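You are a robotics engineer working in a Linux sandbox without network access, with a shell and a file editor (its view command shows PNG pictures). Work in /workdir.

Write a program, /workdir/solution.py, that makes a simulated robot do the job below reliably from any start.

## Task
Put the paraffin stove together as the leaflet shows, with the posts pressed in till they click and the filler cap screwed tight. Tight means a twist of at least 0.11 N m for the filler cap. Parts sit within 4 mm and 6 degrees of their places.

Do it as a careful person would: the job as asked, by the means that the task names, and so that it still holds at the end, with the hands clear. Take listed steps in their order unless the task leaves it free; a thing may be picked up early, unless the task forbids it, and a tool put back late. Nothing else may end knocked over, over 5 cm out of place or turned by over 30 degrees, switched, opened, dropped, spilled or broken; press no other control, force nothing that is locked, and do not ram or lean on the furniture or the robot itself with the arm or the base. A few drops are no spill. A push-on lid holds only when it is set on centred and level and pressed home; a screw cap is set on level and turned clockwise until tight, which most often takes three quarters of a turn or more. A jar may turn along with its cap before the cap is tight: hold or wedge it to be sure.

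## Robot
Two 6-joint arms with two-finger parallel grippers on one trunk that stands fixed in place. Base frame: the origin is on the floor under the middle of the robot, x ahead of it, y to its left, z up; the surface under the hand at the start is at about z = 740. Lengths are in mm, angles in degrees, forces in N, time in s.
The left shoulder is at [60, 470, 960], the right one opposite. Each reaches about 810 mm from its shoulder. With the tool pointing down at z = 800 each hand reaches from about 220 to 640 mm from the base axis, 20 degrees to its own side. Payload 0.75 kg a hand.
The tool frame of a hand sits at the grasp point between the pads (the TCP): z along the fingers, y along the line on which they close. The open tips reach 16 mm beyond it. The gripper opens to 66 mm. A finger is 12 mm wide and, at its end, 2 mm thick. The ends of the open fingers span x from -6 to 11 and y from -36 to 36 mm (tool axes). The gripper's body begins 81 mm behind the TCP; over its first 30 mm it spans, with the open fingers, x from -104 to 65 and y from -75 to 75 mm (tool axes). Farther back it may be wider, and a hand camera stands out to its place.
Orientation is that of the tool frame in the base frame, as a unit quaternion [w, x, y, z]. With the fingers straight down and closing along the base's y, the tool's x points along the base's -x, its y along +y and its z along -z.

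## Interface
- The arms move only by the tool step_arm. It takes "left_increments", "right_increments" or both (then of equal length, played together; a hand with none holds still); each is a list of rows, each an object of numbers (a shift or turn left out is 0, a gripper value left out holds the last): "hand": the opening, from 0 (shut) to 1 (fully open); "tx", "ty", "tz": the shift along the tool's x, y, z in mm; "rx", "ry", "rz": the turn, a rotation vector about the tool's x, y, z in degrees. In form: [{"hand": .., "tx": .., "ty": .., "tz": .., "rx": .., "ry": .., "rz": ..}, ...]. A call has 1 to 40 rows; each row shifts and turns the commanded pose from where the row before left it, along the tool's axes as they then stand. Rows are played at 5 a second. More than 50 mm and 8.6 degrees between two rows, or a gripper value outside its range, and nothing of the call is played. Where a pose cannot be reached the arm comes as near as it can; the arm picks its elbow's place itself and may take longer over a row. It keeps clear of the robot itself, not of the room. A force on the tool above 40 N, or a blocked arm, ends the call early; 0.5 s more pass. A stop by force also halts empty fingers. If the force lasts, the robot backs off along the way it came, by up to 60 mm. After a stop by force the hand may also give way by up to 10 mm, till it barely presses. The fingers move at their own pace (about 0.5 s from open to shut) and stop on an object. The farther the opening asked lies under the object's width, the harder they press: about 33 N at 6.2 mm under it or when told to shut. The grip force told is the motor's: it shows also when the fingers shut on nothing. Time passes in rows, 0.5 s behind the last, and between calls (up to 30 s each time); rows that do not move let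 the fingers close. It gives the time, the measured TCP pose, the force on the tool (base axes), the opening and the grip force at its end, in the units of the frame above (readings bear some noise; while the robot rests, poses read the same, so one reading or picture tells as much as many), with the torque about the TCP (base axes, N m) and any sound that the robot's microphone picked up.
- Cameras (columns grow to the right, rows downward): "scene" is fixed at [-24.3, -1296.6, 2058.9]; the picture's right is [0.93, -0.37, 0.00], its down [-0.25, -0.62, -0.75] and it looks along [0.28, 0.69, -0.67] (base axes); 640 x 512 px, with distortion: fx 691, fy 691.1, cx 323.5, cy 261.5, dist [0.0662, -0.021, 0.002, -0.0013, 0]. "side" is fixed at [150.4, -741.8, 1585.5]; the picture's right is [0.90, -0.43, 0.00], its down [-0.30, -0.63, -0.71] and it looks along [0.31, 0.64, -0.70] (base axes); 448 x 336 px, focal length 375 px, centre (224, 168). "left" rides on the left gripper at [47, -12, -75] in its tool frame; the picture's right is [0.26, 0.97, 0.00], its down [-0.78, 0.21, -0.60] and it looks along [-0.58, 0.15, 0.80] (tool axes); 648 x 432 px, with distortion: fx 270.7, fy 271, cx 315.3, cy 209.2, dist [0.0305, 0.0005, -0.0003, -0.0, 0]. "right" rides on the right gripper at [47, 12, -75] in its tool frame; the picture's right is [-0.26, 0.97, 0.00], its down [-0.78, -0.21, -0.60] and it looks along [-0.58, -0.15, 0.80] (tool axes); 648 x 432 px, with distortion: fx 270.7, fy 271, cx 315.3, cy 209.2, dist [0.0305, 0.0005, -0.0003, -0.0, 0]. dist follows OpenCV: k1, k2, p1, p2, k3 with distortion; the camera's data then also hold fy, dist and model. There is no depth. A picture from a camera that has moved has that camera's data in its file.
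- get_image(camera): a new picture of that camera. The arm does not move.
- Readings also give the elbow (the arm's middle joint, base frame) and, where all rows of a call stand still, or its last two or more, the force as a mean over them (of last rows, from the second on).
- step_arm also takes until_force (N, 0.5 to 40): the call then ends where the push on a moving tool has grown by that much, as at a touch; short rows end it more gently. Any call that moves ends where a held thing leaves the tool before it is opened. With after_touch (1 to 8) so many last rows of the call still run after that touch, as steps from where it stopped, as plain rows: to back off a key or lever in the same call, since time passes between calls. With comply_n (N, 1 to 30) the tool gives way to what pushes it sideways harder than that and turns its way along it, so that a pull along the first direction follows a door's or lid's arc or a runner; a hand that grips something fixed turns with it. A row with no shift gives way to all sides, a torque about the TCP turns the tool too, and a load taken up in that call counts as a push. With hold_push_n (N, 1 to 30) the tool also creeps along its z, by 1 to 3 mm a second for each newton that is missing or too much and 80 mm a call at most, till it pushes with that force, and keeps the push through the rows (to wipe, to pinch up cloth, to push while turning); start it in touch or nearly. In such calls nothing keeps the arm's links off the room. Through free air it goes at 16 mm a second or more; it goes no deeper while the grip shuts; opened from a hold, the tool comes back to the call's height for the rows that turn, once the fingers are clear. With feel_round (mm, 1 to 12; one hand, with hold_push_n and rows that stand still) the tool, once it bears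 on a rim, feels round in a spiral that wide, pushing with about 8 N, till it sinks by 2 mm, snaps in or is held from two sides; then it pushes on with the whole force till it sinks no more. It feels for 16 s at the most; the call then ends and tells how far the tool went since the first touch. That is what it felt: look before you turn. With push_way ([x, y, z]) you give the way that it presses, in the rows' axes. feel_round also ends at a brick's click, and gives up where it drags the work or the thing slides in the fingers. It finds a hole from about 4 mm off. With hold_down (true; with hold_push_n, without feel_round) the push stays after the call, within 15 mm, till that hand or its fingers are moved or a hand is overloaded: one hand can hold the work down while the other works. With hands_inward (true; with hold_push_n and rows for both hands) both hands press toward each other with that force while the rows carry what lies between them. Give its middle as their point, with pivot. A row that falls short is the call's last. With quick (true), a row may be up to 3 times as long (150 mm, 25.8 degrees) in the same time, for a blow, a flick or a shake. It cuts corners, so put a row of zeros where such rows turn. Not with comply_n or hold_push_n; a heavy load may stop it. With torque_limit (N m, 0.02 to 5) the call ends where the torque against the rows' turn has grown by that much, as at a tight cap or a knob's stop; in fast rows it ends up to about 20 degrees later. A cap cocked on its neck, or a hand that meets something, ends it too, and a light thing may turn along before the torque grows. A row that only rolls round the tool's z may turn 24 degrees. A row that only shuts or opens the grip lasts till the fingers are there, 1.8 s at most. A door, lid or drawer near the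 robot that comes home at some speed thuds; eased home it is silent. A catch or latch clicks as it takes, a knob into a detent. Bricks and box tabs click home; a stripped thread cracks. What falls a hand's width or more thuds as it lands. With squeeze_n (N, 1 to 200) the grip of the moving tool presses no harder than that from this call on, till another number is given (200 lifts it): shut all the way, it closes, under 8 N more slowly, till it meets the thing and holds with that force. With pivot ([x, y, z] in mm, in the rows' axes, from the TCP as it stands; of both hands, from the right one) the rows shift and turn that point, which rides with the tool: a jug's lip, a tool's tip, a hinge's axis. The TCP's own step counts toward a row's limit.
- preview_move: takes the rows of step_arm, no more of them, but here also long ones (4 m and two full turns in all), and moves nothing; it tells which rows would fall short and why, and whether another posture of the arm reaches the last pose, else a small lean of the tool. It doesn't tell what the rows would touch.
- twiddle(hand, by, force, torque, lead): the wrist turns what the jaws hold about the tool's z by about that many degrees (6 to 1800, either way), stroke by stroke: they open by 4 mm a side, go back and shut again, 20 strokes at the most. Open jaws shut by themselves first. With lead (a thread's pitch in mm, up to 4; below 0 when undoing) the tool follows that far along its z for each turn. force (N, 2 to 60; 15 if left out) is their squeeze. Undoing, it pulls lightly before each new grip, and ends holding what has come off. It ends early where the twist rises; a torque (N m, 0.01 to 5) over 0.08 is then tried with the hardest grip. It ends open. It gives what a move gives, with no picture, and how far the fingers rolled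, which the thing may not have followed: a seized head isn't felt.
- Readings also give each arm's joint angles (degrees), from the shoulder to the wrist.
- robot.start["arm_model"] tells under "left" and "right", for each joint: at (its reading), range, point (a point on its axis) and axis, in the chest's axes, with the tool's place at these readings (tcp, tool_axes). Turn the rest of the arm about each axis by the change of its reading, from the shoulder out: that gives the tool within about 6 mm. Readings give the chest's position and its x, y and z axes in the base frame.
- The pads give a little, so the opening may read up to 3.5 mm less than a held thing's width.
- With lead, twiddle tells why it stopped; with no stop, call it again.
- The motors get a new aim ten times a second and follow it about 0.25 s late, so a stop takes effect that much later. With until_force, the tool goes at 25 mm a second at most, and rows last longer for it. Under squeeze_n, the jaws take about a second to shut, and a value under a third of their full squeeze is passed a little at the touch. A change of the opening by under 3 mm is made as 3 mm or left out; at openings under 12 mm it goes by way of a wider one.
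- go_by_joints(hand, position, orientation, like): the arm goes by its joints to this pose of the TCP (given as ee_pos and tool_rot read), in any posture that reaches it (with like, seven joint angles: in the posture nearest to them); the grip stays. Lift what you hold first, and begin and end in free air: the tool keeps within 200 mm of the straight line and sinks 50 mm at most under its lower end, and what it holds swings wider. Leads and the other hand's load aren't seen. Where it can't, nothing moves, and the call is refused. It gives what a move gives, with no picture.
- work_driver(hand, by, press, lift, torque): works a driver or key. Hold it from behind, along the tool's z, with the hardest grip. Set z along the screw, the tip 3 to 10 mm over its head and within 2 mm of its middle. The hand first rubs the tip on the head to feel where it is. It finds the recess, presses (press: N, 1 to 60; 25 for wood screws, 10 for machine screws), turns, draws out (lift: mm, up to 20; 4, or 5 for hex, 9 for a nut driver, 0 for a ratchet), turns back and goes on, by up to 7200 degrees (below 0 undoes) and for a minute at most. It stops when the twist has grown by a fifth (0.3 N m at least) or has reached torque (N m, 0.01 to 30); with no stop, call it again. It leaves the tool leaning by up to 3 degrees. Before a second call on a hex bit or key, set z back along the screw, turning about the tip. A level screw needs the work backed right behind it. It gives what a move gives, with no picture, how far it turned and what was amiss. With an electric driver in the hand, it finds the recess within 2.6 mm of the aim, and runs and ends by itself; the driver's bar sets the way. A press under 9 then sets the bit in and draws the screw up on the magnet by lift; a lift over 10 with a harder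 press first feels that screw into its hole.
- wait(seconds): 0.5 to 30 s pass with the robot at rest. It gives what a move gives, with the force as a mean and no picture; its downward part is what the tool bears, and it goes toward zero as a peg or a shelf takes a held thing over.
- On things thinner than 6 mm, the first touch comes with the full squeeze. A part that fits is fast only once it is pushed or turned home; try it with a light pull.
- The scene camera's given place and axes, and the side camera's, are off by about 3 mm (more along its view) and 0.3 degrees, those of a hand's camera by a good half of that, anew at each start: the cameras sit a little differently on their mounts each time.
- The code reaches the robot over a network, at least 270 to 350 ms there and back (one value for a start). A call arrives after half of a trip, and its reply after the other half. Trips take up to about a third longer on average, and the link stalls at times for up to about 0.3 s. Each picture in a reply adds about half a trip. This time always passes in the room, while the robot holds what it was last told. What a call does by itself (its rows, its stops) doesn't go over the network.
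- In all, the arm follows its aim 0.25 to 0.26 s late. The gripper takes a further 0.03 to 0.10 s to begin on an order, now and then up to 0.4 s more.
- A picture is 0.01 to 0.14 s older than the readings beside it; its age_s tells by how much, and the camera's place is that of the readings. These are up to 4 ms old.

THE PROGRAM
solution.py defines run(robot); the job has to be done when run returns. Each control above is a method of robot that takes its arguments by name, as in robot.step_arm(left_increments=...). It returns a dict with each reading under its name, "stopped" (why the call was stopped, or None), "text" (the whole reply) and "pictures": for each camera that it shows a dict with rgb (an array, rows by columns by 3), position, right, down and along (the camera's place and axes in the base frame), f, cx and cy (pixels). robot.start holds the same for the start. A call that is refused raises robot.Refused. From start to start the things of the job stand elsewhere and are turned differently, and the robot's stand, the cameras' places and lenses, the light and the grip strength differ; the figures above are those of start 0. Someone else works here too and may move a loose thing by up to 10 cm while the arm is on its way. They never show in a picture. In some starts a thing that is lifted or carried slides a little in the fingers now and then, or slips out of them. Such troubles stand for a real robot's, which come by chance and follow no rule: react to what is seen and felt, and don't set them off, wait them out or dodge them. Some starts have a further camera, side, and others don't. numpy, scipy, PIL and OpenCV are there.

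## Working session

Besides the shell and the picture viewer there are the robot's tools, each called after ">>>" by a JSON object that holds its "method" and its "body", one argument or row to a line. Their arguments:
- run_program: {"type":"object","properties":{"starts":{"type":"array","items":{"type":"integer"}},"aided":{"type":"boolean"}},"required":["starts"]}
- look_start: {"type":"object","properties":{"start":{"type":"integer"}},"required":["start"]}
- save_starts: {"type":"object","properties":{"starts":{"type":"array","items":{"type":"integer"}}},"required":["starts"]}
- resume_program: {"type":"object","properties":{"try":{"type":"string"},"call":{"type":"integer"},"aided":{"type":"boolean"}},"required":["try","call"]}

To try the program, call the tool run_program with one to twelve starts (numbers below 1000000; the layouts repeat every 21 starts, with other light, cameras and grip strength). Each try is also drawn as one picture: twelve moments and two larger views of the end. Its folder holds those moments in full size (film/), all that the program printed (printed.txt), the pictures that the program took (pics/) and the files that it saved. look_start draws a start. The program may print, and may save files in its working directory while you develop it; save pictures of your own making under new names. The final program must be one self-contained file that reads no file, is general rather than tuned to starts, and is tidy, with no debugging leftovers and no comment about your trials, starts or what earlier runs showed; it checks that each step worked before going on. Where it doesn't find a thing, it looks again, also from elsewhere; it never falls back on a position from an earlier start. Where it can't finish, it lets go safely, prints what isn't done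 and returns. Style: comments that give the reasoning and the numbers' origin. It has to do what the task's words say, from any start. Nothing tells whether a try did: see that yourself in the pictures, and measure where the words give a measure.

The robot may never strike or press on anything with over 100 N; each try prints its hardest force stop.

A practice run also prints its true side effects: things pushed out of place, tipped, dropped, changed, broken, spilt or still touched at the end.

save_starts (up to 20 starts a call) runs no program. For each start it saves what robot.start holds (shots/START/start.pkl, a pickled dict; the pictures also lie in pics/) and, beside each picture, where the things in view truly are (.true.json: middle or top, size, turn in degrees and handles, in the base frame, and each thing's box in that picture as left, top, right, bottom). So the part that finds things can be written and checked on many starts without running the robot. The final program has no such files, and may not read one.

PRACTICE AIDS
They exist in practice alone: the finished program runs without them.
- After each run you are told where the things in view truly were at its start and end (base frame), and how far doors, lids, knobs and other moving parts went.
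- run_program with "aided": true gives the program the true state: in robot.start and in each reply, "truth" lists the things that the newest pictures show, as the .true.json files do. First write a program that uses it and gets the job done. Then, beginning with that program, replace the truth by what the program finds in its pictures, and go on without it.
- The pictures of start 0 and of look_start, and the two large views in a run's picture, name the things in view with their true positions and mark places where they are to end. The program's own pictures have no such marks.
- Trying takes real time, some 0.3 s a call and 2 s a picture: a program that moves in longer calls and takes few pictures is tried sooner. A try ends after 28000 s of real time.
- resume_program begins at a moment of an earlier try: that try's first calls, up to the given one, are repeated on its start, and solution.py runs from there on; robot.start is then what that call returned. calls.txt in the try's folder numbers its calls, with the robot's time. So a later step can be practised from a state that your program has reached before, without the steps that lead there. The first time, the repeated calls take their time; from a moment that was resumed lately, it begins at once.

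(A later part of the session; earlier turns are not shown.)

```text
miss [-0.27 -1.85 -0.74] [-0.26  0.4  -0.52 -0.26  0.11  0.06] [ 0.53 -0.23  0.01 -0.25]
miss [-0.18 -0.87  0.25] [-0.31  0.34 -0.56 -0.16  0.29 -0.05] [ 0.58 -0.31 -0.02 -0.29]
grasp [-0.92 -0.48 -4.35] opening 2.9 [0.55, 0.55]
hangs [ 0.05  0.19 -0.35  2.41 -0.52  2.41] [0.65, 0.65]
held drip plate [-0.5   0.16 -0.04  1.1  -0.42  2.37] [0.26, 0.39, 0.4, 0.26] [510.69  22.18  -6.81]
held drip plate [ 0.01  0.1   0.15  0.77 -0.24  2.6 ] [0.31, 0.36, 0.36, 0.32] [510.98  22.06  -6.77]
  lower 0.3,1.1,8.2y0.1 0.3,-0.0,5.0y-0.1 -0.3,0.2,1.5y-0.1 -0.1,-0.2,-0.9y-0.1 -0.0,-0.4,-3.5y-0.0 0.8,2.2,-6.8y0.1 0.5,1.3,-7.5y-0.0 -0.9,0.4,-10.9 z 3.1 tilt 0.9 [-1.6  0.4 -1.7]
held drip plate [ 0.21  0.02 -0.    0.23 -0.18  2.7 ] [0.37, 0.36, 0.37, 0.38] [511.26  22.15  -6.74]
  highest side [-1.06 -0.14  3.58] 0.9
check drip plate [  -0.62    0.26    0.82    0.46    0.03 -119.94] [0.36, 0.49, 0.51, 0.29]
== saved s5 at call 536 t=1107.5
plan pot support right -2.1 48.0 [  11.   56.   84.   40.   77. -148.] [43. 48. 58. -7. 27. 10.]
miss [-2.52  0.56 -0.67] [ 0.2  -0.39  0.84  0.06 -0.75 -0.22] [ 0.3  -0.07 -0.12  0.08]
miss [-0.12  0.19 -0.9 ] [ 0.12  0.06  0.23  0.04 -0.23 -0.18] [ 0.31 -0.03 -0.11  0.06]
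grasp [ 0.78 -0.06  0.77] opening 57.5 [0.22, 0.21]
hangs [ 1.22  0.32 -3.2   1.13 -1.66  0.51] [0.24, 0.25]
held pot support [ 0.17  0.58 -2.23  1.34 -0.14  0.05] [0.33, 0.1, 0.26, 0.11] [510.84  21.6   -6.64]
  lower 0.4,-1.4,4.1y0.3 -1.7,0.4,2.2y0.6 0.2,-1.6,0.2y0.4 0.4,-1.1,-1.2y0.4 -0.2,-0.3,-2.2y0.6 0.1,0.4,-3.0y0.7 -1.5,1.2,-6.0y0.8 -2.4,-0.6,-9.7y0.4 -0.3,-0.1,-9.7y0.4 0.3,0.4,-10.3/2y0.5 0.7,0.8,-10.4/5 z 0.6 tilt 0.4 [-0.7 -0.3  2.6]
held pot support [ 0.    0.66 -1.13  1.04 -0.28 -0.4 ] [0.34, 0.11, 0.23, 0.21] [511.02  21.43  -6.66]
  highest side [ 1.42  1.43 -0.92] 1.1
check pot support [  0.6    1.92  -0.2    0.1   -0.33 -88.56] [0.32, 0.27, 0.27, 0.29]
== saved s6 at call 565 t=1164.6
real 1561s cpu 109s calls 569

start 16: the program ran to its end; ended at 1221 s after 609 calls; force stops 0; side effects: none; picture: runs/046_start16/film.png
truly, at the start (base frame, mm): stove tank middle [523.0, 34.0, 790.0], turned -86.0 degrees; wick middle [598.0, 308.0, 803.0], turned -77.0 degrees; wick middle [605.0, 275.0, 803.0], turned -77.0 degrees; wick middle [613.0, 241.0, 803.0], turned -77.0 degrees; wick middle [620.0, 208.0, 803.0], turned -77.0 degrees; wick middle [633.0, 316.0, 803.0], turned -77.0 degrees; wick middle [640.0, 283.0, 803.0], turned -77.0 degrees; wick middle [648.0, 249.0, 803.0], turned -77.0 degrees; wick middle [655.0, 216.0, 803.0], turned -77.0 degrees; narrow sleeve middle [416.0, -162.0, 780.0], turned -97.0 degrees; wide sleeve middle [574.0, -360.0, 780.0], turned -79.0 degrees; heat jacket middle [568.0, -194.0, 780.0], turned -98.0 degrees; flame spreader middle [303.0, -158.0, 752.0], turned -79.0 degrees; drip plate middle [393.0, 351.0, 748.0], turned -89.0 degrees; pot support middle [348.0, -309.0,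 756.0], turned -87.0 degrees; post middle [580.0, 486.0, 814.0], turned -102.0 degrees
truly, at the end (base frame, mm): stove tank middle [486.0, 53.0, 790.0], turned -85.0 degrees; wick middle [520.0, 71.0, 803.0], turned -89.0 degrees; wick middle [497.0, 90.0, 803.0], turned -94.0 degrees; wick middle [450.0, 65.0, 803.0], turned -95.0 degrees; wick middle [475.0, 17.0, 803.0], turned -101.0 degrees; wick middle [468.0, 87.0, 803.0], turned -26.0 degrees; wick middle [452.0, 36.0, 803.0], turned -71.0 degrees; wick middle [503.0, 20.0, 803.0], turned -65.0 degrees; wick middle [522.0, 42.0, 803.0], turned -94.0 degrees; narrow sleeve middle [486.0, 54.0, 872.0], turned 178.0 degrees; wide sleeve middle [487.0, 54.0, 872.0], turned 20.0 degrees; heat jacket middle [486.0, 54.0, 872.0], turned -40.0 degrees; flame spreader middle [487.0, 54.0, 916.0], turned 147.0 degrees; drip plate middle [485.0, 53.0, 926.0], turned -85.0 degrees; pot support middle [488.0, 56.0, 937.0], turned -173.0 degrees; post middle [445.0, -36.0, 864.0], turned 165.0 degrees
12.9 -1.8,1.3,9.0 -1.3,1.9,5.8 0.9,-0.7,4.9 1.1,0.1,4.4 0.5,1.5,1.3 0.0,1.4,0.4 -0.1,1.1,0.1 0.0,-1.7,0.3 -0.6,-1.1,-2.0 -0.3,-1.0,-2.9 -0.3,-0.5,-6.4 0.0,-0.6,-13.9 1.6,-1.0,-15.6/5 z 2.4 tilt 0.5 [ 1.6 -2.   5.3]
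   press [ 0.58 -0.14  2.44] 135.6 [ 1.6 -2.   5.3] []
   press [0.94 0.12 2.43] 135.2 [0.2 1.  8.9] []
  [540] !! step_arm None ['heard: snap']
pressed [ 0.4  0.2 10.5] [ 1.56 -0.98  1.32] ['snap']
== saved s4 at call 542 t=1096.0
plan drip plate left 15.1 6.0 [  4.  33. 119. -14.  29.   2.] [-35.  38.  65.  -6.  73. -52.]
miss [ 3.54  2.03 -3.23] [ 0.53  1.17 -1.13 -0.44  0.5   1.1 ] [ 0.    0.57  0.11 -0.18]
miss [ 0.75  0.17 -1.81] [ 0.4   1.18 -1.07 -0.4   0.65  1.27] [ 0.12  0.45  0.04 -0.24]
miss [ 0.85 -0.55  0.02] [ 0.27  0.93 -0.9  -0.47  0.38  1.21] [ 0.24  0.33 -0.02 -0.31]
grasp [-1.96 -0.68 -3.05] opening 2.7 [0.57, 0.57]
hangs [-0.88 -0.06  0.88 -2.32  0.82 -2.73] [0.48, 0.46]
held drip plate [-0.07 -0.1  -0.62 -1.9  -1.21 -3.27] [0.28, 0.33, 0.34, 0.28] [487.29  53.25   5.14]
held drip plate [-0.03 -0.07 -0.86 -1.7  -1.39 -3.36] [0.33, 0.33, 0.35, 0.33] [487.27  53.4    5.13]
  lower -2.9,1.8,7.0y-0.1 -2.4,2.2,4.6y-0.2 -0.5,0.8,4.8y-0.3 2.1,-1.4,3.5y-0.2 0.3,0.1,-0.2y-0.2 0.4,0.3,-2.6y-0.2 -0.5,0.9,-3.7y-0.2 -1.0,0.1,-5.0y-0.2 0.2,-1.2,-5.4y-0.3 0.4,-0.8,-7.5y-0.3 -0.2,-0.5,-10.6 z 3.4 tilt 0.2 [-0.6  0.2 -2.4]
held drip plate [-0.03 -0.03 -0.86 -1.42 -1.35 -3.45] [0.33, 0.4, 0.41, 0.33] [487.22  53.23   5.08]
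  highest side [-0.26 -0.17  3.06] 0.5
check drip plate [-0.33  0.07  0.86  0.21 -0.32  0.3 ] [0.34, 0.45, 0.53, 0.33]
== saved s5 at call 580 t=1157.4
plan pot support right -3.0 48.0 [  16.   57.   82.   35.   76. -149.] [ 46.  52.  50.   5.  29. -14.]
miss [-0.59  0.15 -1.18] [ 0.2  -0.04  0.1  -0.33 -0.36  0.72] [ 0.44 -0.72 -0.01 -0.06]
grasp [ 1.16 -0.06  0.64] opening 57.5 [0.2, 0.21]
hangs [ 1.18  0.35 -2.71  0.89 -1.77 -0.31] [0.24, 0.25]
held pot support [ 0.52  0.5  -2.55  1.76 -0.12 -0.25] [0.28, 0.11, 0.28, 0.09] [487.16  52.89   4.96]
  lower -2.3,-1.4,0.9y1.0 -1.0,-0.8,1.4y0.9 0.7,0.2,1.4y0.8 1.4,0.4,-1.5y0.7 0.8,-0.1,-6.4y0.6 0.7,-0.0,-8.9y0.6 1.5,0.3,-9.9/3y0.6 2.0,1.2,-9.9/4y0.6 1.9,1.6,-9.8/10 z 1.2 tilt 0.7 [1.7 1.1 8.7]
held pot support [ 0.44  0.78 -2.62  1.39  0.67 -0.27] [0.28, 0.16, 0.2, 0.13] [487.26  52.93   4.97]
  highest side [1.24 1.43 0.19] 0.8
check pot support [  1.19   2.37   0.21  -0.11  -0.33 -88.05] [0.23, 0.27, 0.26, 0.02]
== saved s6 at call 606 t=1207.6
real 1616s cpu 106s calls 610

start 17: the program ran to its end; ended at 900 s after 385 calls; force stops 0; side effects: none; picture: runs/046_start17/film.png
truly, at the start (base frame, mm): stove tank middle [458.0, 45.0, 790.0], turned -90.0 degrees; wick middle [576.0, 305.0, 803.0], turned -87.0 degrees; wick middle [578.0, 271.0, 803.0], turned -87.0 degrees; wick middle [579.0, 237.0, 803.0], turned -87.0 degrees; wick middle [581.0, 203.0, 803.0], turned -87.0 degrees; wick middle [612.0, 306.0, 803.0], turned -87.0 degrees; wick middle [614.0, 272.0, 803.0], turned -87.0 degrees; wick middle [615.0, 239.0, 803.0], turned -87.0 degrees; wick middle [617.0, 205.0, 803.0], turned -87.0 degrees; narrow sleeve middle [397.0, -179.0, 780.0], turned -116.0 degrees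; wide sleeve middle [642.0, -336.0, 780.0], turned -85.0 degrees; heat jacket middle [548.0, -177.0, 780.0], turned -82.0 degrees; flame spreader middle [304.0, -167.0, 752.0], turned -78.0 degrees; drip plate middle [407.0, 360.0, 748.0], turned -86.0 degrees; pot support middle [364.0, -375.0, 756.0], turned -88.0 degrees; post middle [657.0, 429.0, 814.0], turned -72.0 degrees
truly, at the end (base frame, mm): stove tank middle [460.0, 45.0, 790.0], turned -90.0 degrees; wick middle [495.0, 60.0, 803.0], turned -81.0 degrees; wick middle [474.0, 80.0, 803.0], turned -77.0 degrees; wick middle [445.0, 80.0, 803.0], turned -50.0 degrees; wick middle [425.0, 30.0, 803.0], turned -108.0 degrees; wick middle [425.0, 59.0, 803.0], turned -80.0 degrees; wick middle [446.0, 9.0, 803.0], turned -78.0 degrees; wick middle [475.0, 10.0, 803.0], turned -72.0 degrees; wick middle [495.0, 31.0, 803.0], turned -104.0 degrees; narrow sleeve middle [346.0, -203.0, 769.0], turned -63.0 degrees; wide sleeve middle [642.0, -336.0, 780.0], turned -85.0 degrees; heat jacket middle [548.0, -177.0, 780.0], turned -82.0 degrees; flame spreader middle [302.0, -166.0, 752.0], turned -80.0 degrees; drip plate middle [407.0, 360.0, 748.0], turned -86.0 degrees; pot support middle [364.0, -375.0, 756.0], turned -88.0 degrees; post middle [657.0, 429.0, 814.0], turned -72.0 degrees
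 303.66 -224.09  755.75] 0.0 3.9 [ 316.33 -216.69  752.3 ] 9.0
  guess narrow sleeve [ 338.84 -206.3   737.73] 90.0 90.0 [ 303.18 -223.94  766.84] 91.0
  guess narrow sleeve [ 339.8  -206.21  737.73] 90.0 89.1 [ 303.3  -223.91  766.8 ] 91.0
  guess narrow sleeve [ 339.69 -206.11  737.73] 90.0 89.6 [ 303.32 -223.87  766.73] 91.0
plan narrow sleeve right -22.1 29.0 [40. 60. 65.  5. 82.  9.] [ 64.  54.  64. -81.  36. 100.]
plan narrow sleeve left -inf
Trying again, as there is no way to handle the narrow sleeve.
   evidence narrow sleeve 0.15 1 -23.7 best 3.0
   evidence narrow sleeve 0.15 1 -16.1 best 3.0
   evidence narrow sleeve 0.15 1 -20.9 best 3.0
   evidence narrow sleeve 0.15 1 -23.6 best 3.0
  guess narrow sleeve [ 338.66 -206.87  737.7 ] 90.0 92.2 [ 303.4  -224.04  766.55] 91.0
  guess narrow sleeve [ 339.15 -206.35  737.7 ] 90.0 92.2 [ 303.48 -223.94  766.5 ] 91.0
  guess narrow sleeve [ 339.43 -206.12  737.7 ] 90.0 91.7 [ 303.55 -223.9   766.41] 91.0
plan narrow sleeve right -22.0 29.0 [40. 60. 65.  5. 81.  9.] [ 64.  54.  64. -82.  36. 100.]
plan narrow sleeve left -inf
Trying again, as there is no way to handle the narrow sleeve.
   evidence narrow sleeve 0.15 1 -25.8 best 3.0
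   evidence narrow sleeve 0.15 1 -15.9 best 3.0
   evidence narrow sleeve 0.15 1 -23.5 best 3.0
   evidence narrow sleeve 0.15 1 -22.2 best 3.0
  guess narrow sleeve [ 339.33 -206.08  737.69] 90.0 94.2 [ 303.65 -223.85  766.44] 91.0
  guess narrow sleeve [ 339.32 -206.52  737.68] 90.0 93.6 [ 303.65 -223.85  766.38] 91.0
  guess narrow sleeve [ 339.69 -206.16  737.69] 90.0 94.2 [ 303.69 -223.81  766.36] 91.0
plan narrow sleeve right -22.6 29.0 [40. 60. 65.  5. 82.  9.] [ 64.  54.  64. -82.  36. 100.]
plan narrow sleeve left -inf
Trying again, as there is no way to handle the narrow sleeve.
   evidence narrow sleeve 0.15 1 -25.1 best 3.0
   evidence narrow sleeve 0.15 1 -14.9 best 3.0
   evidence narrow sleeve 0.15 1 -22.0 best 3.0
   evidence narrow sleeve 0.15 1 -20.8 best 3.0
  guess narrow sleeve [ 338.67 -206.68  737.69] 90.0 95.5 [ 303.25 -223.89  766.7 ] 91.0
  guess narrow sleeve [ 339.2  -206.46  737.69] 90.0 95.2 [ 303.33 -223.84  766.6 ] 91.0
  guess narrow sleeve [ 338.98 -206.57  737.69] 90.0 95.5 [ 303.31 -223.84  766.62] 91.0
plan narrow sleeve right -22.4 29.0 [40. 60. 65.  5. 82.  9.] [ 64.  54.  64. -82.  36. 100.]
plan narrow sleeve left -inf
TROUBLE there is no way to handle the narrow sleeve
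== saved end at call 385 t=899.0
real 1127s cpu 128s calls 386

start 18: the program ran to its end; ended at 1192 s after 578 calls; force stops 0; side effects: none; picture: runs/046_start18/film.png
truly, at the start (base frame, mm): stove tank middle [489.0, 24.0, 790.0], turned -84.0 degrees; wick middle [580.0, 312.0, 803.0], turned -99.0 degrees; wick middle [575.0, 278.0, 803.0], turned -99.0 degrees; wick middle [569.0, 244.0, 803.0], turned -99.0 degrees; wick middle [564.0, 211.0, 803.0], turned -99.0 degrees; wick middle [616.0, 306.0, 803.0], turned -99.0 degrees; wick middle [610.0, 272.0, 803.0], turned -99.0 degrees; wick middle [605.0, 239.0, 803.0], turned -99.0 degrees; wick middle [599.0, 205.0, 803.0], turned -99.0 degrees; narrow sleeve middle [394.0, -158.0, 780.0], turned -88.0 degrees; wide sleeve middle [582.0, -367.0, 780.0], turned -110.0 degrees; heat jacket middle [566.0, -213.0, 780.0], turned -83.0 degrees; flame spreader middle [297.0, -142.0, 752.0], turned -84.0 degrees; drip plate middle [378.0, 307.0, 748.0], turned -92.0 degrees; pot support middle [361.0, -312.0, 756.0], turned -87.0 degrees; post middle [562.0, 452.0, 814.0], turned -90.0 degrees
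truly, at the end (base frame, mm): stove tank middle [490.0, 24.0, 790.0], turned -84.0 degrees; wick middle [523.0, 42.0, 803.0], turned -86.0 degrees; wick middle [500.0, 60.0, 803.0], turned -93.0 degrees; wick middle [471.0, 57.0, 803.0], turned -98.0 degrees; wick middle [453.0, 34.0, 803.0], turned -116.0 degrees; wick middle [456.0, 5.0, 803.0], turned -99.0 degrees; wick middle [479.0, -13.0, 803.0], turned -85.0 degrees; wick middle [508.0, -10.0, 803.0], turned -68.0 degrees; wick middle [526.0, 14.0, 803.0], turned -117.0 degrees; narrow sleeve middle [490.0, 24.0, 872.0], turned 178.0 degrees; wide sleeve middle [489.0, 25.0, 872.0], turned -152.0 degrees; heat jacket middle [491.0, 24.0, 872.0], turned -89.0 degrees; flame spreader middle [490.0, 25.0, 916.0], turned 153.0 degrees; drip plate middle [490.0, 25.0, 926.0], turned 156.0 degrees; pot support middle [490.0, 24.0, 937.0], turned -174.0 degrees; post middle [587.0, 35.0, 864.0], turned -87.0 degrees
rasp [-0.72 -0.12 -3.  ] opening 3.1 [0.49, 0.49]
hangs [ 0.49  0.63 -0.19  6.   -0.73  2.43] [0.57, 0.34]
   evidence drip plate 1 1 31.5 best 14.0
held drip plate [ 0.22  1.83  0.84  7.13 -0.67  2.25] [0.24, 0.43, 0.43, 0.24] [490.76  23.57   6.28]
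held drip plate [ 0.41  1.9   0.73  7.74 -0.68  2.3 ] [0.3, 0.41, 0.43, 0.28] [490.68  23.5    6.27]
  lower -2.0,0.3,6.8y0.2 0.1,1.4,5.2y0.2 0.8,1.2,4.9y0.3 0.3,0.1,3.7y0.3 -0.1,-1.2,3.5y0.2 0.7,-0.9,0.0y0.0 0.1,-1.6,-3.7y-0.0 -0.8,-1.6,-5.8y0.1 -0.4,-1.5,-8.1y-0.0 0.2,0.6,-10.8 z 3.2 tilt 0.3 [ 0.   0.3 -0.8]
held drip plate [ 0.4   1.89  0.49  7.97 -0.65  2.26] [0.32, 0.38, 0.39, 0.29] [490.7   23.38   6.24]
  highest side [1.4  1.66 2.47] 1.4
check drip plate [   1.06    1.52    1.05    0.45   -0.08 -119.89] [0.32, 0.41, 0.42, 0.29]
== saved s5 at call 535 t=1080.1
plan pot support right -2.4 48.0 [   4.   48.  104.   30.   70. -153.] [ 57.  48.  59. -12.  26.  15.]
   evidence pot support 0.15 1 -8.8 best 3.0
Trying again, as the pot support is not where it should be.
   evidence pot support 0.15 1 -27.3 best 3.0
   evidence pot support 0.15 1 -8.6 best 3.0
   evidence pot support 0.15 1 -28.1 best 3.0
  guess pot support [ 336.69 -358.7   739.99] 0.0 113.9 [ 336.82 -358.01  741.64] 0.0
  guess pot support [ 335.94 -358.48  740.  ] 0.0 113.0 [ 336.67 -357.97  741.63] 0.0
  guess pot support [ 335.8  -358.1   740.01] 0.0 113.8 [ 336.64 -357.92  741.68] 0.0
plan pot support right -2.3 48.0 [  -4.   46.  109.   24.   70. -158.] [ 57.  48.  60. -11.  26.  15.]
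miss [ 1.12 -0.38 -1.56] [ 0.04  0.2  -0.19 -0.09 -0.3   0.18] [ 0.22 -0.06  0.05  0.11]
grasp [ 1.82 -0.34  0.17] opening 57.7 [0.27, 0.27]
   evidence pot support 0.15 1 9.5 best 3.0
hangs [ 0.17 -0.05 -1.71  0.22 -0.36  0.44] [0.2, 0.17]
held pot support [ 0.19 -0.06 -0.88 -0.61 -0.79 -0.19] [0.27, 0.15, 0.24, 0.08] [490.11  22.8    6.45]
  lower -1.7,-1.3,5.5y-0.4 -1.1,-0.3,6.0y-0.4 -0.5,-0.0,3.7y-0.3 -0.6,-0.4,3.0y-0.4 0.2,0.6,-0.3y-0.3 0.9,0.1,-3.1y-0.4 -0.6,0.5,-6.1y-0.7 -1.3,-0.1,-8.7y-0.0 -1.1,-0.7,-9.4y-0.0 0.7,0.6,-10.1/2y-0.1 1.5,1.1,-10.1/6 z 0.9 tilt 0.8 [-0.9 -0.5  4.3]
   evidence pot support 0.15 1 7.1 best 3.0
   evidence pot support 1 1 14.1 best 7.1
held pot support [ 0.66 -0.21 -0.12 -0.49  0.91 -1.16] [0.28, 0.15, 0.23, 0.05] [490.42  22.89   6.46]
  highest side [1.11 0.65 0.36] 1.6
check pot support [  0.74   0.85   0.24   0.17  -0.4  -90.12] [0.27, 0.18, 0.26, 0.04]
== saved s6 at call 575 t=1179.5
real 1645s cpu 107s calls 579

start 19: the program ran to its end; ended at 899 s after 378 calls; force stops 0; side effects: none; picture: runs/046_start19/film.png
truly, at the start (base frame, mm): stove tank middle [491.0, 40.0, 790.0], turned -93.0 degrees; wick middle [582.0, 318.0, 803.0], turned -90.0 degrees; wick middle [582.0, 284.0, 803.0], turned -90.0 degrees; wick middle [582.0, 250.0, 803.0], turned -90.0 degrees; wick middle [582.0, 216.0, 803.0], turned -90.0 degrees; wick middle [618.0, 318.0, 803.0], turned -90.0 degrees; wick middle [618.0, 284.0, 803.0], turned -90.0 degrees; wick middle [618.0, 250.0, 803.0], turned -90.0 degrees; wick middle [618.0, 216.0, 803.0], turned -90.0 degrees; narrow sleeve middle [421.0, -172.0, 780.0], turned -91.0 degrees; wide sleeve middle [560.0, -390.0, 780.0], turned -75.0 degrees; heat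 jacket middle [549.0, -212.0, 780.0], turned -87.0 degrees; flame spreader middle [337.0, -156.0, 752.0], turned -109.0 degrees; drip plate middle [381.0, 347.0, 748.0], turned -83.0 degrees; pot support middle [362.0, -318.0, 756.0], turned -85.0 degrees; post middle [716.0, 429.0, 814.0], turned -106.0 degrees
truly, at the end (base frame, mm): stove tank middle [491.0, 40.0, 790.0], turned -93.0 degrees; wick middle [527.0, 53.0, 803.0], turned -84.0 degrees; wick middle [508.0, 75.0, 803.0], turned -82.0 degrees; wick middle [479.0, 76.0, 803.0], turned -46.0 degrees; wick middle [455.0, 28.0, 803.0], turned -110.0 degrees; wick middle [457.0, 57.0, 803.0], turned -74.0 degrees; wick middle [475.0, 6.0, 803.0], turned -69.0 degrees; wick middle [504.0, 5.0, 803.0], turned -76.0 degrees; wick middle [526.0, 24.0, 803.0], turned -115.0 degrees; narrow sleeve middle [504.0, -128.0, 769.0], turned -67.0 degrees; wide sleeve middle [560.0, -390.0, 780.0], turned -75.0 degrees; heat jacket middle [550.0, -212.0, 780.0], turned -87.0 degrees; flame spreader middle [337.0, -156.0, 752.0], turned -109.0 degrees; drip plate middle [381.0, 347.0, 748.0], turned -83.0 degrees; pot support middle [362.0, -318.0, 756.0], turned -85.0 degrees; post middle [716.0, 429.0, 814.0], turned -106.0 degrees
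.9 best 3.0
   evidence narrow sleeve 0.15 1 -8.5 best 3.0
   evidence narrow sleeve 0.15 1 -26.5 best 3.0
   evidence narrow sleeve 0.15 1 -22.2 best 3.0
  guess narrow sleeve [ 502.48 -134.69  738.82] 90.0 56.6 [ 465.08 -150.04  767.39] 90.0
  guess narrow sleeve [ 503.53 -134.1   738.83] 90.0 56.9 [ 465.22 -149.97  767.32] 90.0
  guess narrow sleeve [ 502.38 -135.04  738.82] 90.0 58.4 [ 465.06 -150.11  767.41] 90.0
plan narrow sleeve right -16.3 28.0 [ 42.  49.  88. -26.  17.  45.] [41. 54. 64. 85. 28. 82.]
plan narrow sleeve left -inf
Trying again, as there is no way to handle the narrow sleeve.
   evidence narrow sleeve 0.15 1 -29.2 best 3.0
   evidence narrow sleeve 0.15 1 -8.7 best 3.0
   evidence narrow sleeve 0.15 1 -21.9 best 3.0
   evidence narrow sleeve 0.15 1 -20.3 best 3.0
  guess narrow sleeve [ 503.42 -133.97  738.8 ] 90.0 55.1 [ 465.22 -150.    766.99] 90.0
  guess narrow sleeve [ 502.36 -135.09  738.79] 90.0 55.7 [ 465.02 -150.14  767.16] 90.0
plan narrow sleeve right -16.2 28.0 [ 42.  49.  88. -27.  17.  46.] [41. 54. 64. 85. 29. 82.]
plan narrow sleeve left -inf
Trying again, as there is no way to handle the narrow sleeve.
   evidence narrow sleeve 0.15 1 -29.1 best 3.0
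   evidence narrow sleeve 0.15 1 -8.9 best 3.0
   evidence narrow sleeve 0.15 1 -25.7 best 3.0
   evidence narrow sleeve 0.15 1 -23.7 best 3.0
  guess narrow sleeve [ 502.31 -134.34  738.77] 90.0 57.4 [ 464.9  -149.83  767.42] 90.0
  guess narrow sleeve [ 503.52 -133.54  738.78] 90.0 58.9 [ 465.14 -149.69  767.17] 89.0
  guess narrow sleeve [ 502.14 -134.74  738.77] 90.0 57.9 [ 464.91 -149.86  767.34] 90.0
plan narrow sleeve right -16.2 29.0 [ 42.  49.  88. -27.  16.  47.] [41. 54. 64. 85. 29. 82.]
plan narrow sleeve left -inf
Trying again, as there is no way to handle the narrow sleeve.
   evidence narrow sleeve 0.15 1 -28.6 best 3.0
   evidence narrow sleeve 0.15 1 -9.1 best 3.0
   evidence narrow sleeve 0.15 1 -24.3 best 3.0
   evidence narrow sleeve 0.15 1 -24.4 best 3.0
  guess narrow sleeve [ 503.27 -134.43  738.78] 90.0 55.3 [ 465.54 -149.81  767.11] 90.0
  guess narrow sleeve [ 503.09 -133.92  738.78] 90.0 55.7 [ 465.55 -149.81  767.03] 90.0
  guess narrow sleeve [ 503.31 -134.6   738.78] 90.0 56.8 [ 465.61 -149.88  766.84] 89.0
plan narrow sleeve right -16.6 29.0 [ 42.  49.  88. -28.  16.  47.] [41. 55. 64. 85. 29. 82.]
plan narrow sleeve left -inf
TROUBLE there is no way to handle the narrow sleeve
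== saved end at call 378 t=898.0
real 1126s cpu 134s calls 379

start 20: the program ran to its end; ended at 1145 s after 566 calls; force stops 0; side effects: none; picture: runs/046_start20/film.png
truly, at the start (base frame, mm): stove tank middle [482.0, 41.0, 790.0], turned -93.0 degrees; wick middle [583.0, 313.0, 803.0], turned -81.0 degrees; wick middle [588.0, 280.0, 803.0], turned -81.0 degrees; wick middle [593.0, 246.0, 803.0], turned -81.0 degrees; wick middle [598.0, 212.0, 803.0], turned -81.0 degrees; wick middle [618.0, 319.0, 803.0], turned -81.0 degrees; wick middle [623.0, 285.0, 803.0], turned -81.0 degrees; wick middle [629.0, 252.0, 803.0], turned -81.0 degrees; wick middle [634.0, 218.0, 803.0], turned -81.0 degrees; narrow sleeve middle [429.0, -162.0, 780.0], turned -79.0 degrees; wide sleeve middle [531.0, -397.0, 780.0], turned -87.0 degrees; heat jacket middle [545.0, -195.0, 780.0], turned -90.0 degrees; flame spreader middle [336.0, -138.0, 752.0], turned -87.0 degrees; drip plate middle [385.0, 322.0, 748.0], turned -96.0 degrees; pot support middle [356.0, -340.0, 756.0], turned -99.0 degrees; post middle [621.0, 474.0, 814.0], turned -122.0 degrees
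truly, at the end (base frame, mm): stove tank middle [484.0, 42.0, 790.0], turned -93.0 degrees; wick middle [519.0, 55.0, 803.0], turned -78.0 degrees; wick middle [500.0, 76.0, 803.0], turned -76.0 degrees; wick middle [471.0, 77.0, 803.0], turned -48.0 degrees; wick middle [468.0, 8.0, 803.0], turned -112.0 degrees; wick middle [449.0, 59.0, 803.0], turned -74.0 degrees; wick middle [447.0, 29.0, 803.0], turned -83.0 degrees; wick middle [496.0, 6.0, 803.0], turned -78.0 degrees; wick middle [518.0, 26.0, 803.0], turned -110.0 degrees; narrow sleeve middle [484.0, 43.0, 872.0], turned 27.0 degrees; wide sleeve middle [484.0, 44.0, 872.0], turned -150.0 degrees; heat jacket middle [485.0, 43.0, 872.0], turned -96.0 degrees; flame spreader middle [485.0, 44.0, 916.0], turned 166.0 degrees; drip plate middle [484.0, 41.0, 926.0], turned -94.0 degrees; pot support middle [486.0, 41.0, 937.0], turned 176.0 degrees; post middle [430.0, -40.0, 864.0], turned -156.0 degrees
 3.0
held drip plate [  0.92  -0.48  -1.03 -15.05   0.52   3.15] [0.36, 0.37, 0.27, 0.01] [485.2   41.76  -3.45]
   evidence drip plate 0.15 1 -5.2 best 3.0
   evidence drip plate 1 1 25.2 best 3.0
held drip plate [  4.24  -2.33   1.46 -21.61   0.92   0.52] [0.42, 0.45, 0.27, 0.01] [485.46  41.51  -3.62]
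  lower -1.4,-0.1,10.8y-0.5 -0.3,0.1,7.1y-0.4 0.6,0.0,6.1y-0.3 0.5,0.5,3.0y-0.3 0.4,0.4,1.7/3y-0.2 0.7,0.2,0.6/3y-0.1 1.0,0.2,-0.9/5 z 13.1 tilt 0.4 [0.5 2.6 4.3]
   evidence drip plate 0.15 1 -1.8 best 3.0
   evidence drip plate 1 1 38.0 best 3.0
held drip plate [ -3.28  -3.23   1.12 -17.87   6.41   4.6 ] [0.39, 0.44, 0.45, 0.33] [485.55  41.59  -3.43]
  highest side [-4.04 -2.18 21.23] 11.1
Trying again, as the drip plate did not go in.
   evidence drip plate 1 1 39.4 best 19.4
   evidence drip plate 1 -1 39.6 best 39.4
held drip plate [ -3.45  -3.88   2.51 -20.59   7.33   4.98] [0.35, 0.5, 0.52, 0.34] [485.55  41.58  -3.49]
held drip plate [ -3.53  -3.99   2.58 -21.06   7.28   5.02] [0.35, 0.48, 0.49, 0.34] [485.68  41.55  -3.52]
  lower 0.1,-0.0,11.7y-0.1 -0.5,-0.4,8.6y-0.2 -0.5,-0.2,5.9y-0.5 -0.3,-0.1,3.0y-0.5 -0.3,0.3,-0.5y-0.4 0.3,0.2,-1.4y-0.4 0.6,-0.1,-4.2y-0.4 -0.4,-0.7,-6.6y-0.4 0.6,-0.8,-9.1 z 4.9 tilt 0.4 [ 0.1  0.  -1.8]
held drip plate [ -3.33  -4.02   2.97 -21.32   7.19   4.73] [0.38, 0.46, 0.46, 0.39] [485.64  41.46  -3.53]
  highest side [ 1.04 -0.75  3.18] 0.3
check drip plate [ 0.38 -0.32  1.2   0.13 -0.22  0.02] [0.36, 0.46, 0.48, 0.36]
== saved s5 at call 536 t=1079.9
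plan pot support right -2.6 48.0 [   7.   56.   85.   41.   74. -142.] [46. 48. 58. -9. 27. 13.]
miss [ 0.91 -0.41 -0.76] [-0.   -0.07  0.08 -0.07 -0.45  0.21] [ 0.36 -0.31 -0.12  0.09]
grasp [ 1.07 -0.36 -0.21] opening 57.7 [0.2, 0.19]
   evidence pot support 1 1 17.3 best 17.1
hangs [ 1.65  0.97 -3.71  1.81 -1.68  0.98] [0.27, 0.32]
   evidence pot support 1 1 32.0 best 28.2
held pot support [-1.13  2.37  0.55 -0.43 -0.89 -0.11] [0.4, 0.2, 0.25, 0.16] [485.24  41.55  -3.71]
  lower -0.0,-1.7,4.2y0.2 -1.1,0.2,2.6y0.4 0.3,-0.9,1.2y0.1 -0.4,0.7,0.4y0.4 0.7,-0.1,-3.2y0.4 0.7,-0.2,-5.5y0.4 -0.4,1.7,-6.1y0.3 -1.5,1.0,-8.4y0.2 0.6,-0.0,-9.7y-0.2 1.9,0.5,-9.8/11 z 1.2 tilt 0.4 [-3.1 -1.8  8.3]
held pot support [-0.95  2.47  0.03 -0.22 -1.02 -0.15] [0.35, 0.24, 0.3, 0.03] [485.52  41.68  -3.78]
  highest side [1.6  0.24 0.47] 0.8
check pot support [  1.79  -0.45   0.1    0.02  -0.33 -90.16] [0.33, 0.27, 0.28, 0.29]
== saved s6 at call 563 t=1132.2
real 1606s cpu 102s calls 567

start 21: the program ran to its end; ended at 1217 s after 621 calls; force stops 0; side effects: none; picture: runs/046_start21/film.png
truly, at the start (base frame, mm): stove tank middle [494.0, 38.0, 790.0], turned -94.0 degrees; wick middle [568.0, 321.0, 803.0], turned -96.0 degrees; wick middle [565.0, 287.0, 803.0], turned -96.0 degrees; wick middle [562.0, 253.0, 803.0], turned -96.0 degrees; wick middle [559.0, 219.0, 803.0], turned -96.0 degrees; wick middle [604.0, 317.0, 803.0], turned -96.0 degrees; wick middle [601.0, 284.0, 803.0], turned -96.0 degrees; wick middle [598.0, 250.0, 803.0], turned -96.0 degrees; wick middle [594.0, 216.0, 803.0], turned -96.0 degrees; narrow sleeve middle [385.0, -161.0, 780.0], turned -94.0 degrees; wide sleeve middle [548.0, -320.0, 780.0], turned -76.0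 degrees; heat jacket middle [544.0, -176.0, 780.0], turned -90.0 degrees; flame spreader middle [292.0, -81.0, 752.0], turned -85.0 degrees; drip plate middle [366.0, 308.0, 748.0], turned -89.0 degrees; pot support middle [359.0, -334.0, 756.0], turned -92.0 degrees; post middle [622.0, 465.0, 814.0], turned -95.0 degrees
truly, at the end (base frame, mm): stove tank middle [496.0, 37.0, 790.0], turned -95.0 degrees; wick middle [532.0, 48.0, 803.0], turned -81.0 degrees; wick middle [514.0, 71.0, 803.0], turned -87.0 degrees; wick middle [484.0, 73.0, 803.0], turned -49.0 degrees; wick middle [462.0, 54.0, 803.0], turned -112.0 degrees; wick middle [459.0, 26.0, 803.0], turned -87.0 degrees; wick middle [478.0, 3.0, 803.0], turned -80.0 degrees; wick middle [507.0, 0.0, 803.0], turned -86.0 degrees; wick middle [530.0, 19.0, 803.0], turned -128.0 degrees; narrow sleeve middle [495.0, 38.0, 872.0], turned 20.0 degrees; wide sleeve middle [497.0, 38.0, 872.0], turned -105.0 degrees; heat jacket middle [496.0, 38.0, 872.0], turned -44.0 degrees; flame spreader middle [495.0, 39.0, 916.0], turned 159.0 degrees; drip plate middle [495.0, 36.0, 926.0], turned 145.0 degrees; pot support middle [498.0, 39.0, 937.0], turned 176.0 degrees; post middle [440.0, -43.0, 864.0], turned -128.0 degrees
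-4.52] [0.31, 0.27, 0.29, 0.3] [504.04  36.87  -4.85]
  lower -0.2,0.2,11.0y0.1 0.0,-0.2,8.7y0.1 0.1,-0.1,5.5y0.0 -0.7,0.3,0.9y-0.1 0.2,-0.2,-0.9y-0.1 0.1,-0.2,-4.3y-0.0 -1.8,1.6,-10.0 z 4.0 tilt 0.4 [ 3.2 -2.9 -2. ]
held drip plate [-0.88 -0.43  0.06 -4.17  0.25 -5.1 ] [0.37, 0.35, 0.38, 0.36] [504.07  37.01  -4.82]
  highest side [-1.38  1.35  5.14] 0.3
check drip plate [  -0.58    0.82    1.41    0.36    0.19 -120.23] [0.38, 0.51, 0.56, 0.29]
== saved s5 at call 563 t=1110.4
plan pot support right -2.5 48.0 [   8.   57.   82.   41.   78. -146.] [44. 49. 57. -5. 28.  9.]
miss [ 0.85 -1.48  0.  ] [-0.2  -0.08  0.06 -0.07 -0.15 -0.42] [-0.15  0.45  0.04 -0.13]
grasp [ 1.01  0.15 -1.43] opening 57.6 [0.22, 0.24]
hangs [ 1.2   0.42 -2.45  0.94 -1.86  0.78] [0.27, 0.25]
held pot support [ 0.61  0.63 -2.44  0.89 -1.11  0.78] [0.2, 0.16, 0.26, 0.13] [503.58  36.59  -4.86]
  lower -1.4,-1.2,6.3y0.1 -1.8,0.0,5.1y0.1 0.8,-0.1,5.4y0.2 -0.2,1.0,3.2y0.1 0.6,-0.3,0.2y0.1 -1.4,-0.4,-3.7y0.1 -1.9,0.6,-5.9y0.1 -2.0,-0.6,-8.5y0.0 1.1,-0.6,-8.4/3y-0.4 1.1,0.5,-9.1y-0.2 1.3,1.2,-9.6y-0.4 1.3,1.3,-9.8/5 z 1.2 tilt 0.7 [-0.3 -0.7  2.4]
   evidence pot support 0.15 1 8.7 best 3.0
   evidence pot support 1 1 11.1 best 8.7
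held pot support [-3.29  0.96  1.39 -0.28 -0.86 -1.5 ] [0.24, 0.12, 0.21, 0.09] [503.76  36.64  -5.06]
  highest side [ 3.02  2.9  -0.45] 1.0
check pot support [  1.37   2.78   0.68  -0.31  -0.72 -88.16] [0.21, 0.28, 0.26, 0.11]
Trying again, as the pot support is not seated.
plan pot support right -4.4 48.0 [44. 49. 55. -3. 30.  5.] [44. 48. 58. -6. 28. 10.]
   evidence pot support 0.15 1 0.0 best 3.0
   evidence pot support 1 1 9.7 best 3.0
miss [-1.46 -1.36  1.36] [-0.05 -0.54  0.71  0.32 -0.2  -0.22] [-0.18  0.69  0.02 -0.08]
grasp [ 0.18 -0.01 -2.35] opening 57.6 [0.12, 0.22]
hangs [ 1.26  0.61 -2.68  0.84 -1.98  0.24] [0.26, 0.26]
held pot support [ 0.91  0.64 -1.85  1.56 -1.62  0.05] [0.2, 0.13, 0.28, 0.14] [504.28  36.59  -5.22]
  lower -0.3,-0.9,5.7y0.1 -0.3,-0.4,3.7y0.1 -0.4,-0.3,0.9y0.2 -1.1,-0.6,-4.4y0.2 0.0,-1.8,-7.5y0.2 -0.3,1.5,-6.6y0.1 0.1,2.0,-6.5y0.1 0.2,-0.6,-8.9/4y0.3 0.1,-0.6,-9.0/4y0.2 0.7,-0.1,-9.0/4y0.2 1.5,0.9,-9.1/7 z 1.9 tilt 0.8 [-0.7  0.1  4.7]
held pot support [ 1.21  0.66 -0.8   2.22 -0.61 -0.28] [0.23, 0.14, 0.23, 0.09] [504.43  36.44  -5.25]
  highest side [ 2.26  0.73 -0.58] 1.4
check pot support [  1.15   2.11   0.41  -0.01  -0.96 -89.26] [0.22, 0.25, 0.25, 0.11]
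== saved s6 at call 619 t=1206.0
real 1711s cpu 109s calls 622

start 22: the program ran to its end; ended at 1227 s after 594 calls; force stops 0; side effects: none; picture: runs/046_start22/film.png
truly, at the start (base frame, mm): stove tank middle [487.0, 19.0, 790.0], turned -85.0 degrees; wick middle [579.0, 300.0, 803.0], turned -103.0 degrees; wick middle [571.0, 266.0, 803.0], turned -103.0 degrees; wick middle [563.0, 233.0, 803.0], turned -103.0 degrees; wick middle [555.0, 200.0, 803.0], turned -103.0 degrees; wick middle [614.0, 291.0, 803.0], turned -103.0 degrees; wick middle [606.0, 258.0, 803.0], turned -103.0 degrees; wick middle [598.0, 225.0, 803.0], turned -103.0 degrees; wick middle [591.0, 192.0, 803.0], turned -103.0 degrees; narrow sleeve middle [426.0, -158.0, 780.0], turned -98.0 degrees; wide sleeve middle [536.0, -373.0, 780.0], turned -116.0 degrees; heat jacket middle [564.0, -200.0, 780.0], turned -90.0 degrees; flame spreader middle [315.0, -161.0, 752.0], turned -96.0 degrees; drip plate middle [384.0, 316.0, 748.0], turned -96.0 degrees; pot support middle [357.0, -307.0, 756.0], turned -88.0 degrees; post middle [697.0, 435.0, 814.0], turned -79.0 degrees
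truly, at the end (base frame, mm): stove tank middle [487.0, 17.0, 790.0], turned -85.0 degrees; wick middle [521.0, 34.0, 803.0], turned -87.0 degrees; wick middle [499.0, 53.0, 803.0], turned -89.0 degrees; wick middle [469.0, 50.0, 803.0], turned -99.0 degrees; wick middle [451.0, 28.0, 803.0], turned -126.0 degrees; wick middle [454.0, -1.0, 803.0], turned -86.0 degrees; wick middle [476.0, -20.0, 803.0], turned -88.0 degrees; wick middle [505.0, -17.0, 803.0], turned -67.0 degrees; wick middle [524.0, 5.0, 803.0], turned -117.0 degrees; narrow sleeve middle [488.0, 17.0, 872.0], turned -93.0 degrees; wide sleeve middle [488.0, 17.0, 872.0], turned -179.0 degrees; heat jacket middle [487.0, 18.0, 872.0], turned -64.0 degrees; flame spreader middle [488.0, 18.0, 916.0], turned 119.0 degrees; drip plate middle [486.0, 17.0, 926.0], turned -85.0 degrees; pot support middle [488.0, 18.0, 937.0], turned -175.0 degrees; post middle [585.0, 25.0, 864.0], turned -62.0 degrees
0.7,-1.5,0.9 -0.4,-1.2,0.2 0.5,0.1,-0.1 0.3,0.3,-0.6 -0.0,-0.1,-3.2 -0.1,-0.1,-6.0 -0.1,-0.1,-14.3 -0.3,-0.2,-16.3 0.9,-1.0,-16.2 2.0,-2.2,-16.3/6 z 1.7 tilt 0.9 [ 0.2 -0.4  6.4]
   press [ 0.69 -1.54  1.62] 135.6 [ 0.2 -0.4  6.4] []
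   press [ 0.63 -1.91  1.35] 135.5 [ 0.4 -0.7 11.1] []
  [529] !! step_arm None ['heard: snap']
pressed [-0.1  1.8 15.4] [ 1.57 -0.91  0.51] ['snap']
== saved s4 at call 531 t=1104.7
plan drip plate left 13.9 6.0 [ -6.  32. 121.  -8.  27.  -5.] [-43.  43.  58.   2.  74. -63.]
miss [-0.04  0.28  0.33] [-0.04 -0.12  0.09  0.25 -0.12 -0.38] [ 0.28 -0.55  0.04  0.22]
grasp [-0.63 -0.14 -4.94] opening 4.2 [0.6, 0.6]
hangs [-1.14  0.17 -2.36 -0.76  1.6   5.25] [0.51, 0.52]
   evidence drip plate 0.15 1 9.5 best 3.0
   evidence drip plate 1 1 17.9 best 9.5
held drip plate [-0.18  0.66 -0.37  2.62 -0.85  5.01] [0.2, 0.42, 0.39, 0.21] [487.51   9.6    4.99]
held drip plate [-0.65  0.66  0.49  2.96 -0.12  5.13] [0.39, 0.45, 0.45, 0.37] [487.56   9.64   4.94]
  lower 0.3,0.3,8.9y0.0 1.0,-0.0,5.7y0.1 -0.2,0.5,1.8y0.1 0.2,0.0,-0.1y0.1 0.4,-0.1,-2.5y0.2 1.1,0.8,-5.6y0.2 -0.8,1.3,-9.0 z 5.0 tilt 0.9 [-0.9  1.2 -2.8]
held drip plate [-1.07  0.64  1.68  3.46  0.38  5.24] [0.26, 0.42, 0.42, 0.24] [487.74   9.61   4.86]
  highest side [-0.98  1.49  3.22] 1.7
check drip plate [-0.76  1.39  0.68 -0.11 -0.15 -0.14] [0.27, 0.53, 0.58, 0.26]
== saved s5 at call 563 t=1158.4
plan pot support right -2.2 48.0 [   3.   47.  106.   34.   67. -158.] [ 56.  45.  65. -10.  22.  14.]
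miss [-2.29 -1.08 -0.76] [ 0.08 -0.37  0.67 -0.31 -0.73  0.17] [ 0.12 -0.22 -0.06 -0.07]
miss [ 0.84  0.27 -0.03] [ 0.02 -0.25  0.35  0.01 -0.55  0.11] [ 0.09 -0.17 -0.08 -0.09]
grasp [ 0.31 -0.62 -0.29] opening 57.6 [0.31, 0.31]
hangs [ 0.28 -0.04 -0.93 -0.16 -0.83 -0.17] [0.22, 0.22]
held pot support [-1.27 -0.05  0.19 -1.06 -0.51 -0.25] [0.27, 0.14, 0.21, 0.12] [487.76   9.95   4.96]
  lower 0.0,-0.6,4.1y-0.6 -0.7,-1.5,0.5y-0.7 -0.4,-0.2,0.9y-0.4 1.0,0.5,-0.1y-0.4 -0.7,0.6,-5.2y-0.4 0.8,0.3,-6.9y-0.5 -0.2,1.1,-8.8y-0.4 -0.2,1.3,-9.3y-0.1 0.0,1.2,-10.1/3y-0.2 0.9,2.3,-10.3/7 z 0.7 tilt 1.2 [-0.3 -0.7  4.9]
   evidence pot support 1 1 16.8 best 15.5
held pot support [-0.99 -0.14  2.95  1.03 -0.7  -0.07] [0.31, 0.13, 0.21, 0.05] [487.73  10.02   4.99]
  highest side [ 1.72  1.92 -0.72] 1.8
   evidence pot support 1 1 24.6 best 22.1
check pot support [ -0.55   1.75   0.54  -0.12  -1.25 -91.91] [0.26, 0.24, 0.24, 0.09]
== saved s6 at call 591 t=1213.8
real 1646s cpu 119s calls 595

start 23: the program ran to its end; ended at 1154 s after 555 calls; force stops 0; side effects: none; picture: runs/046_start23/film.png
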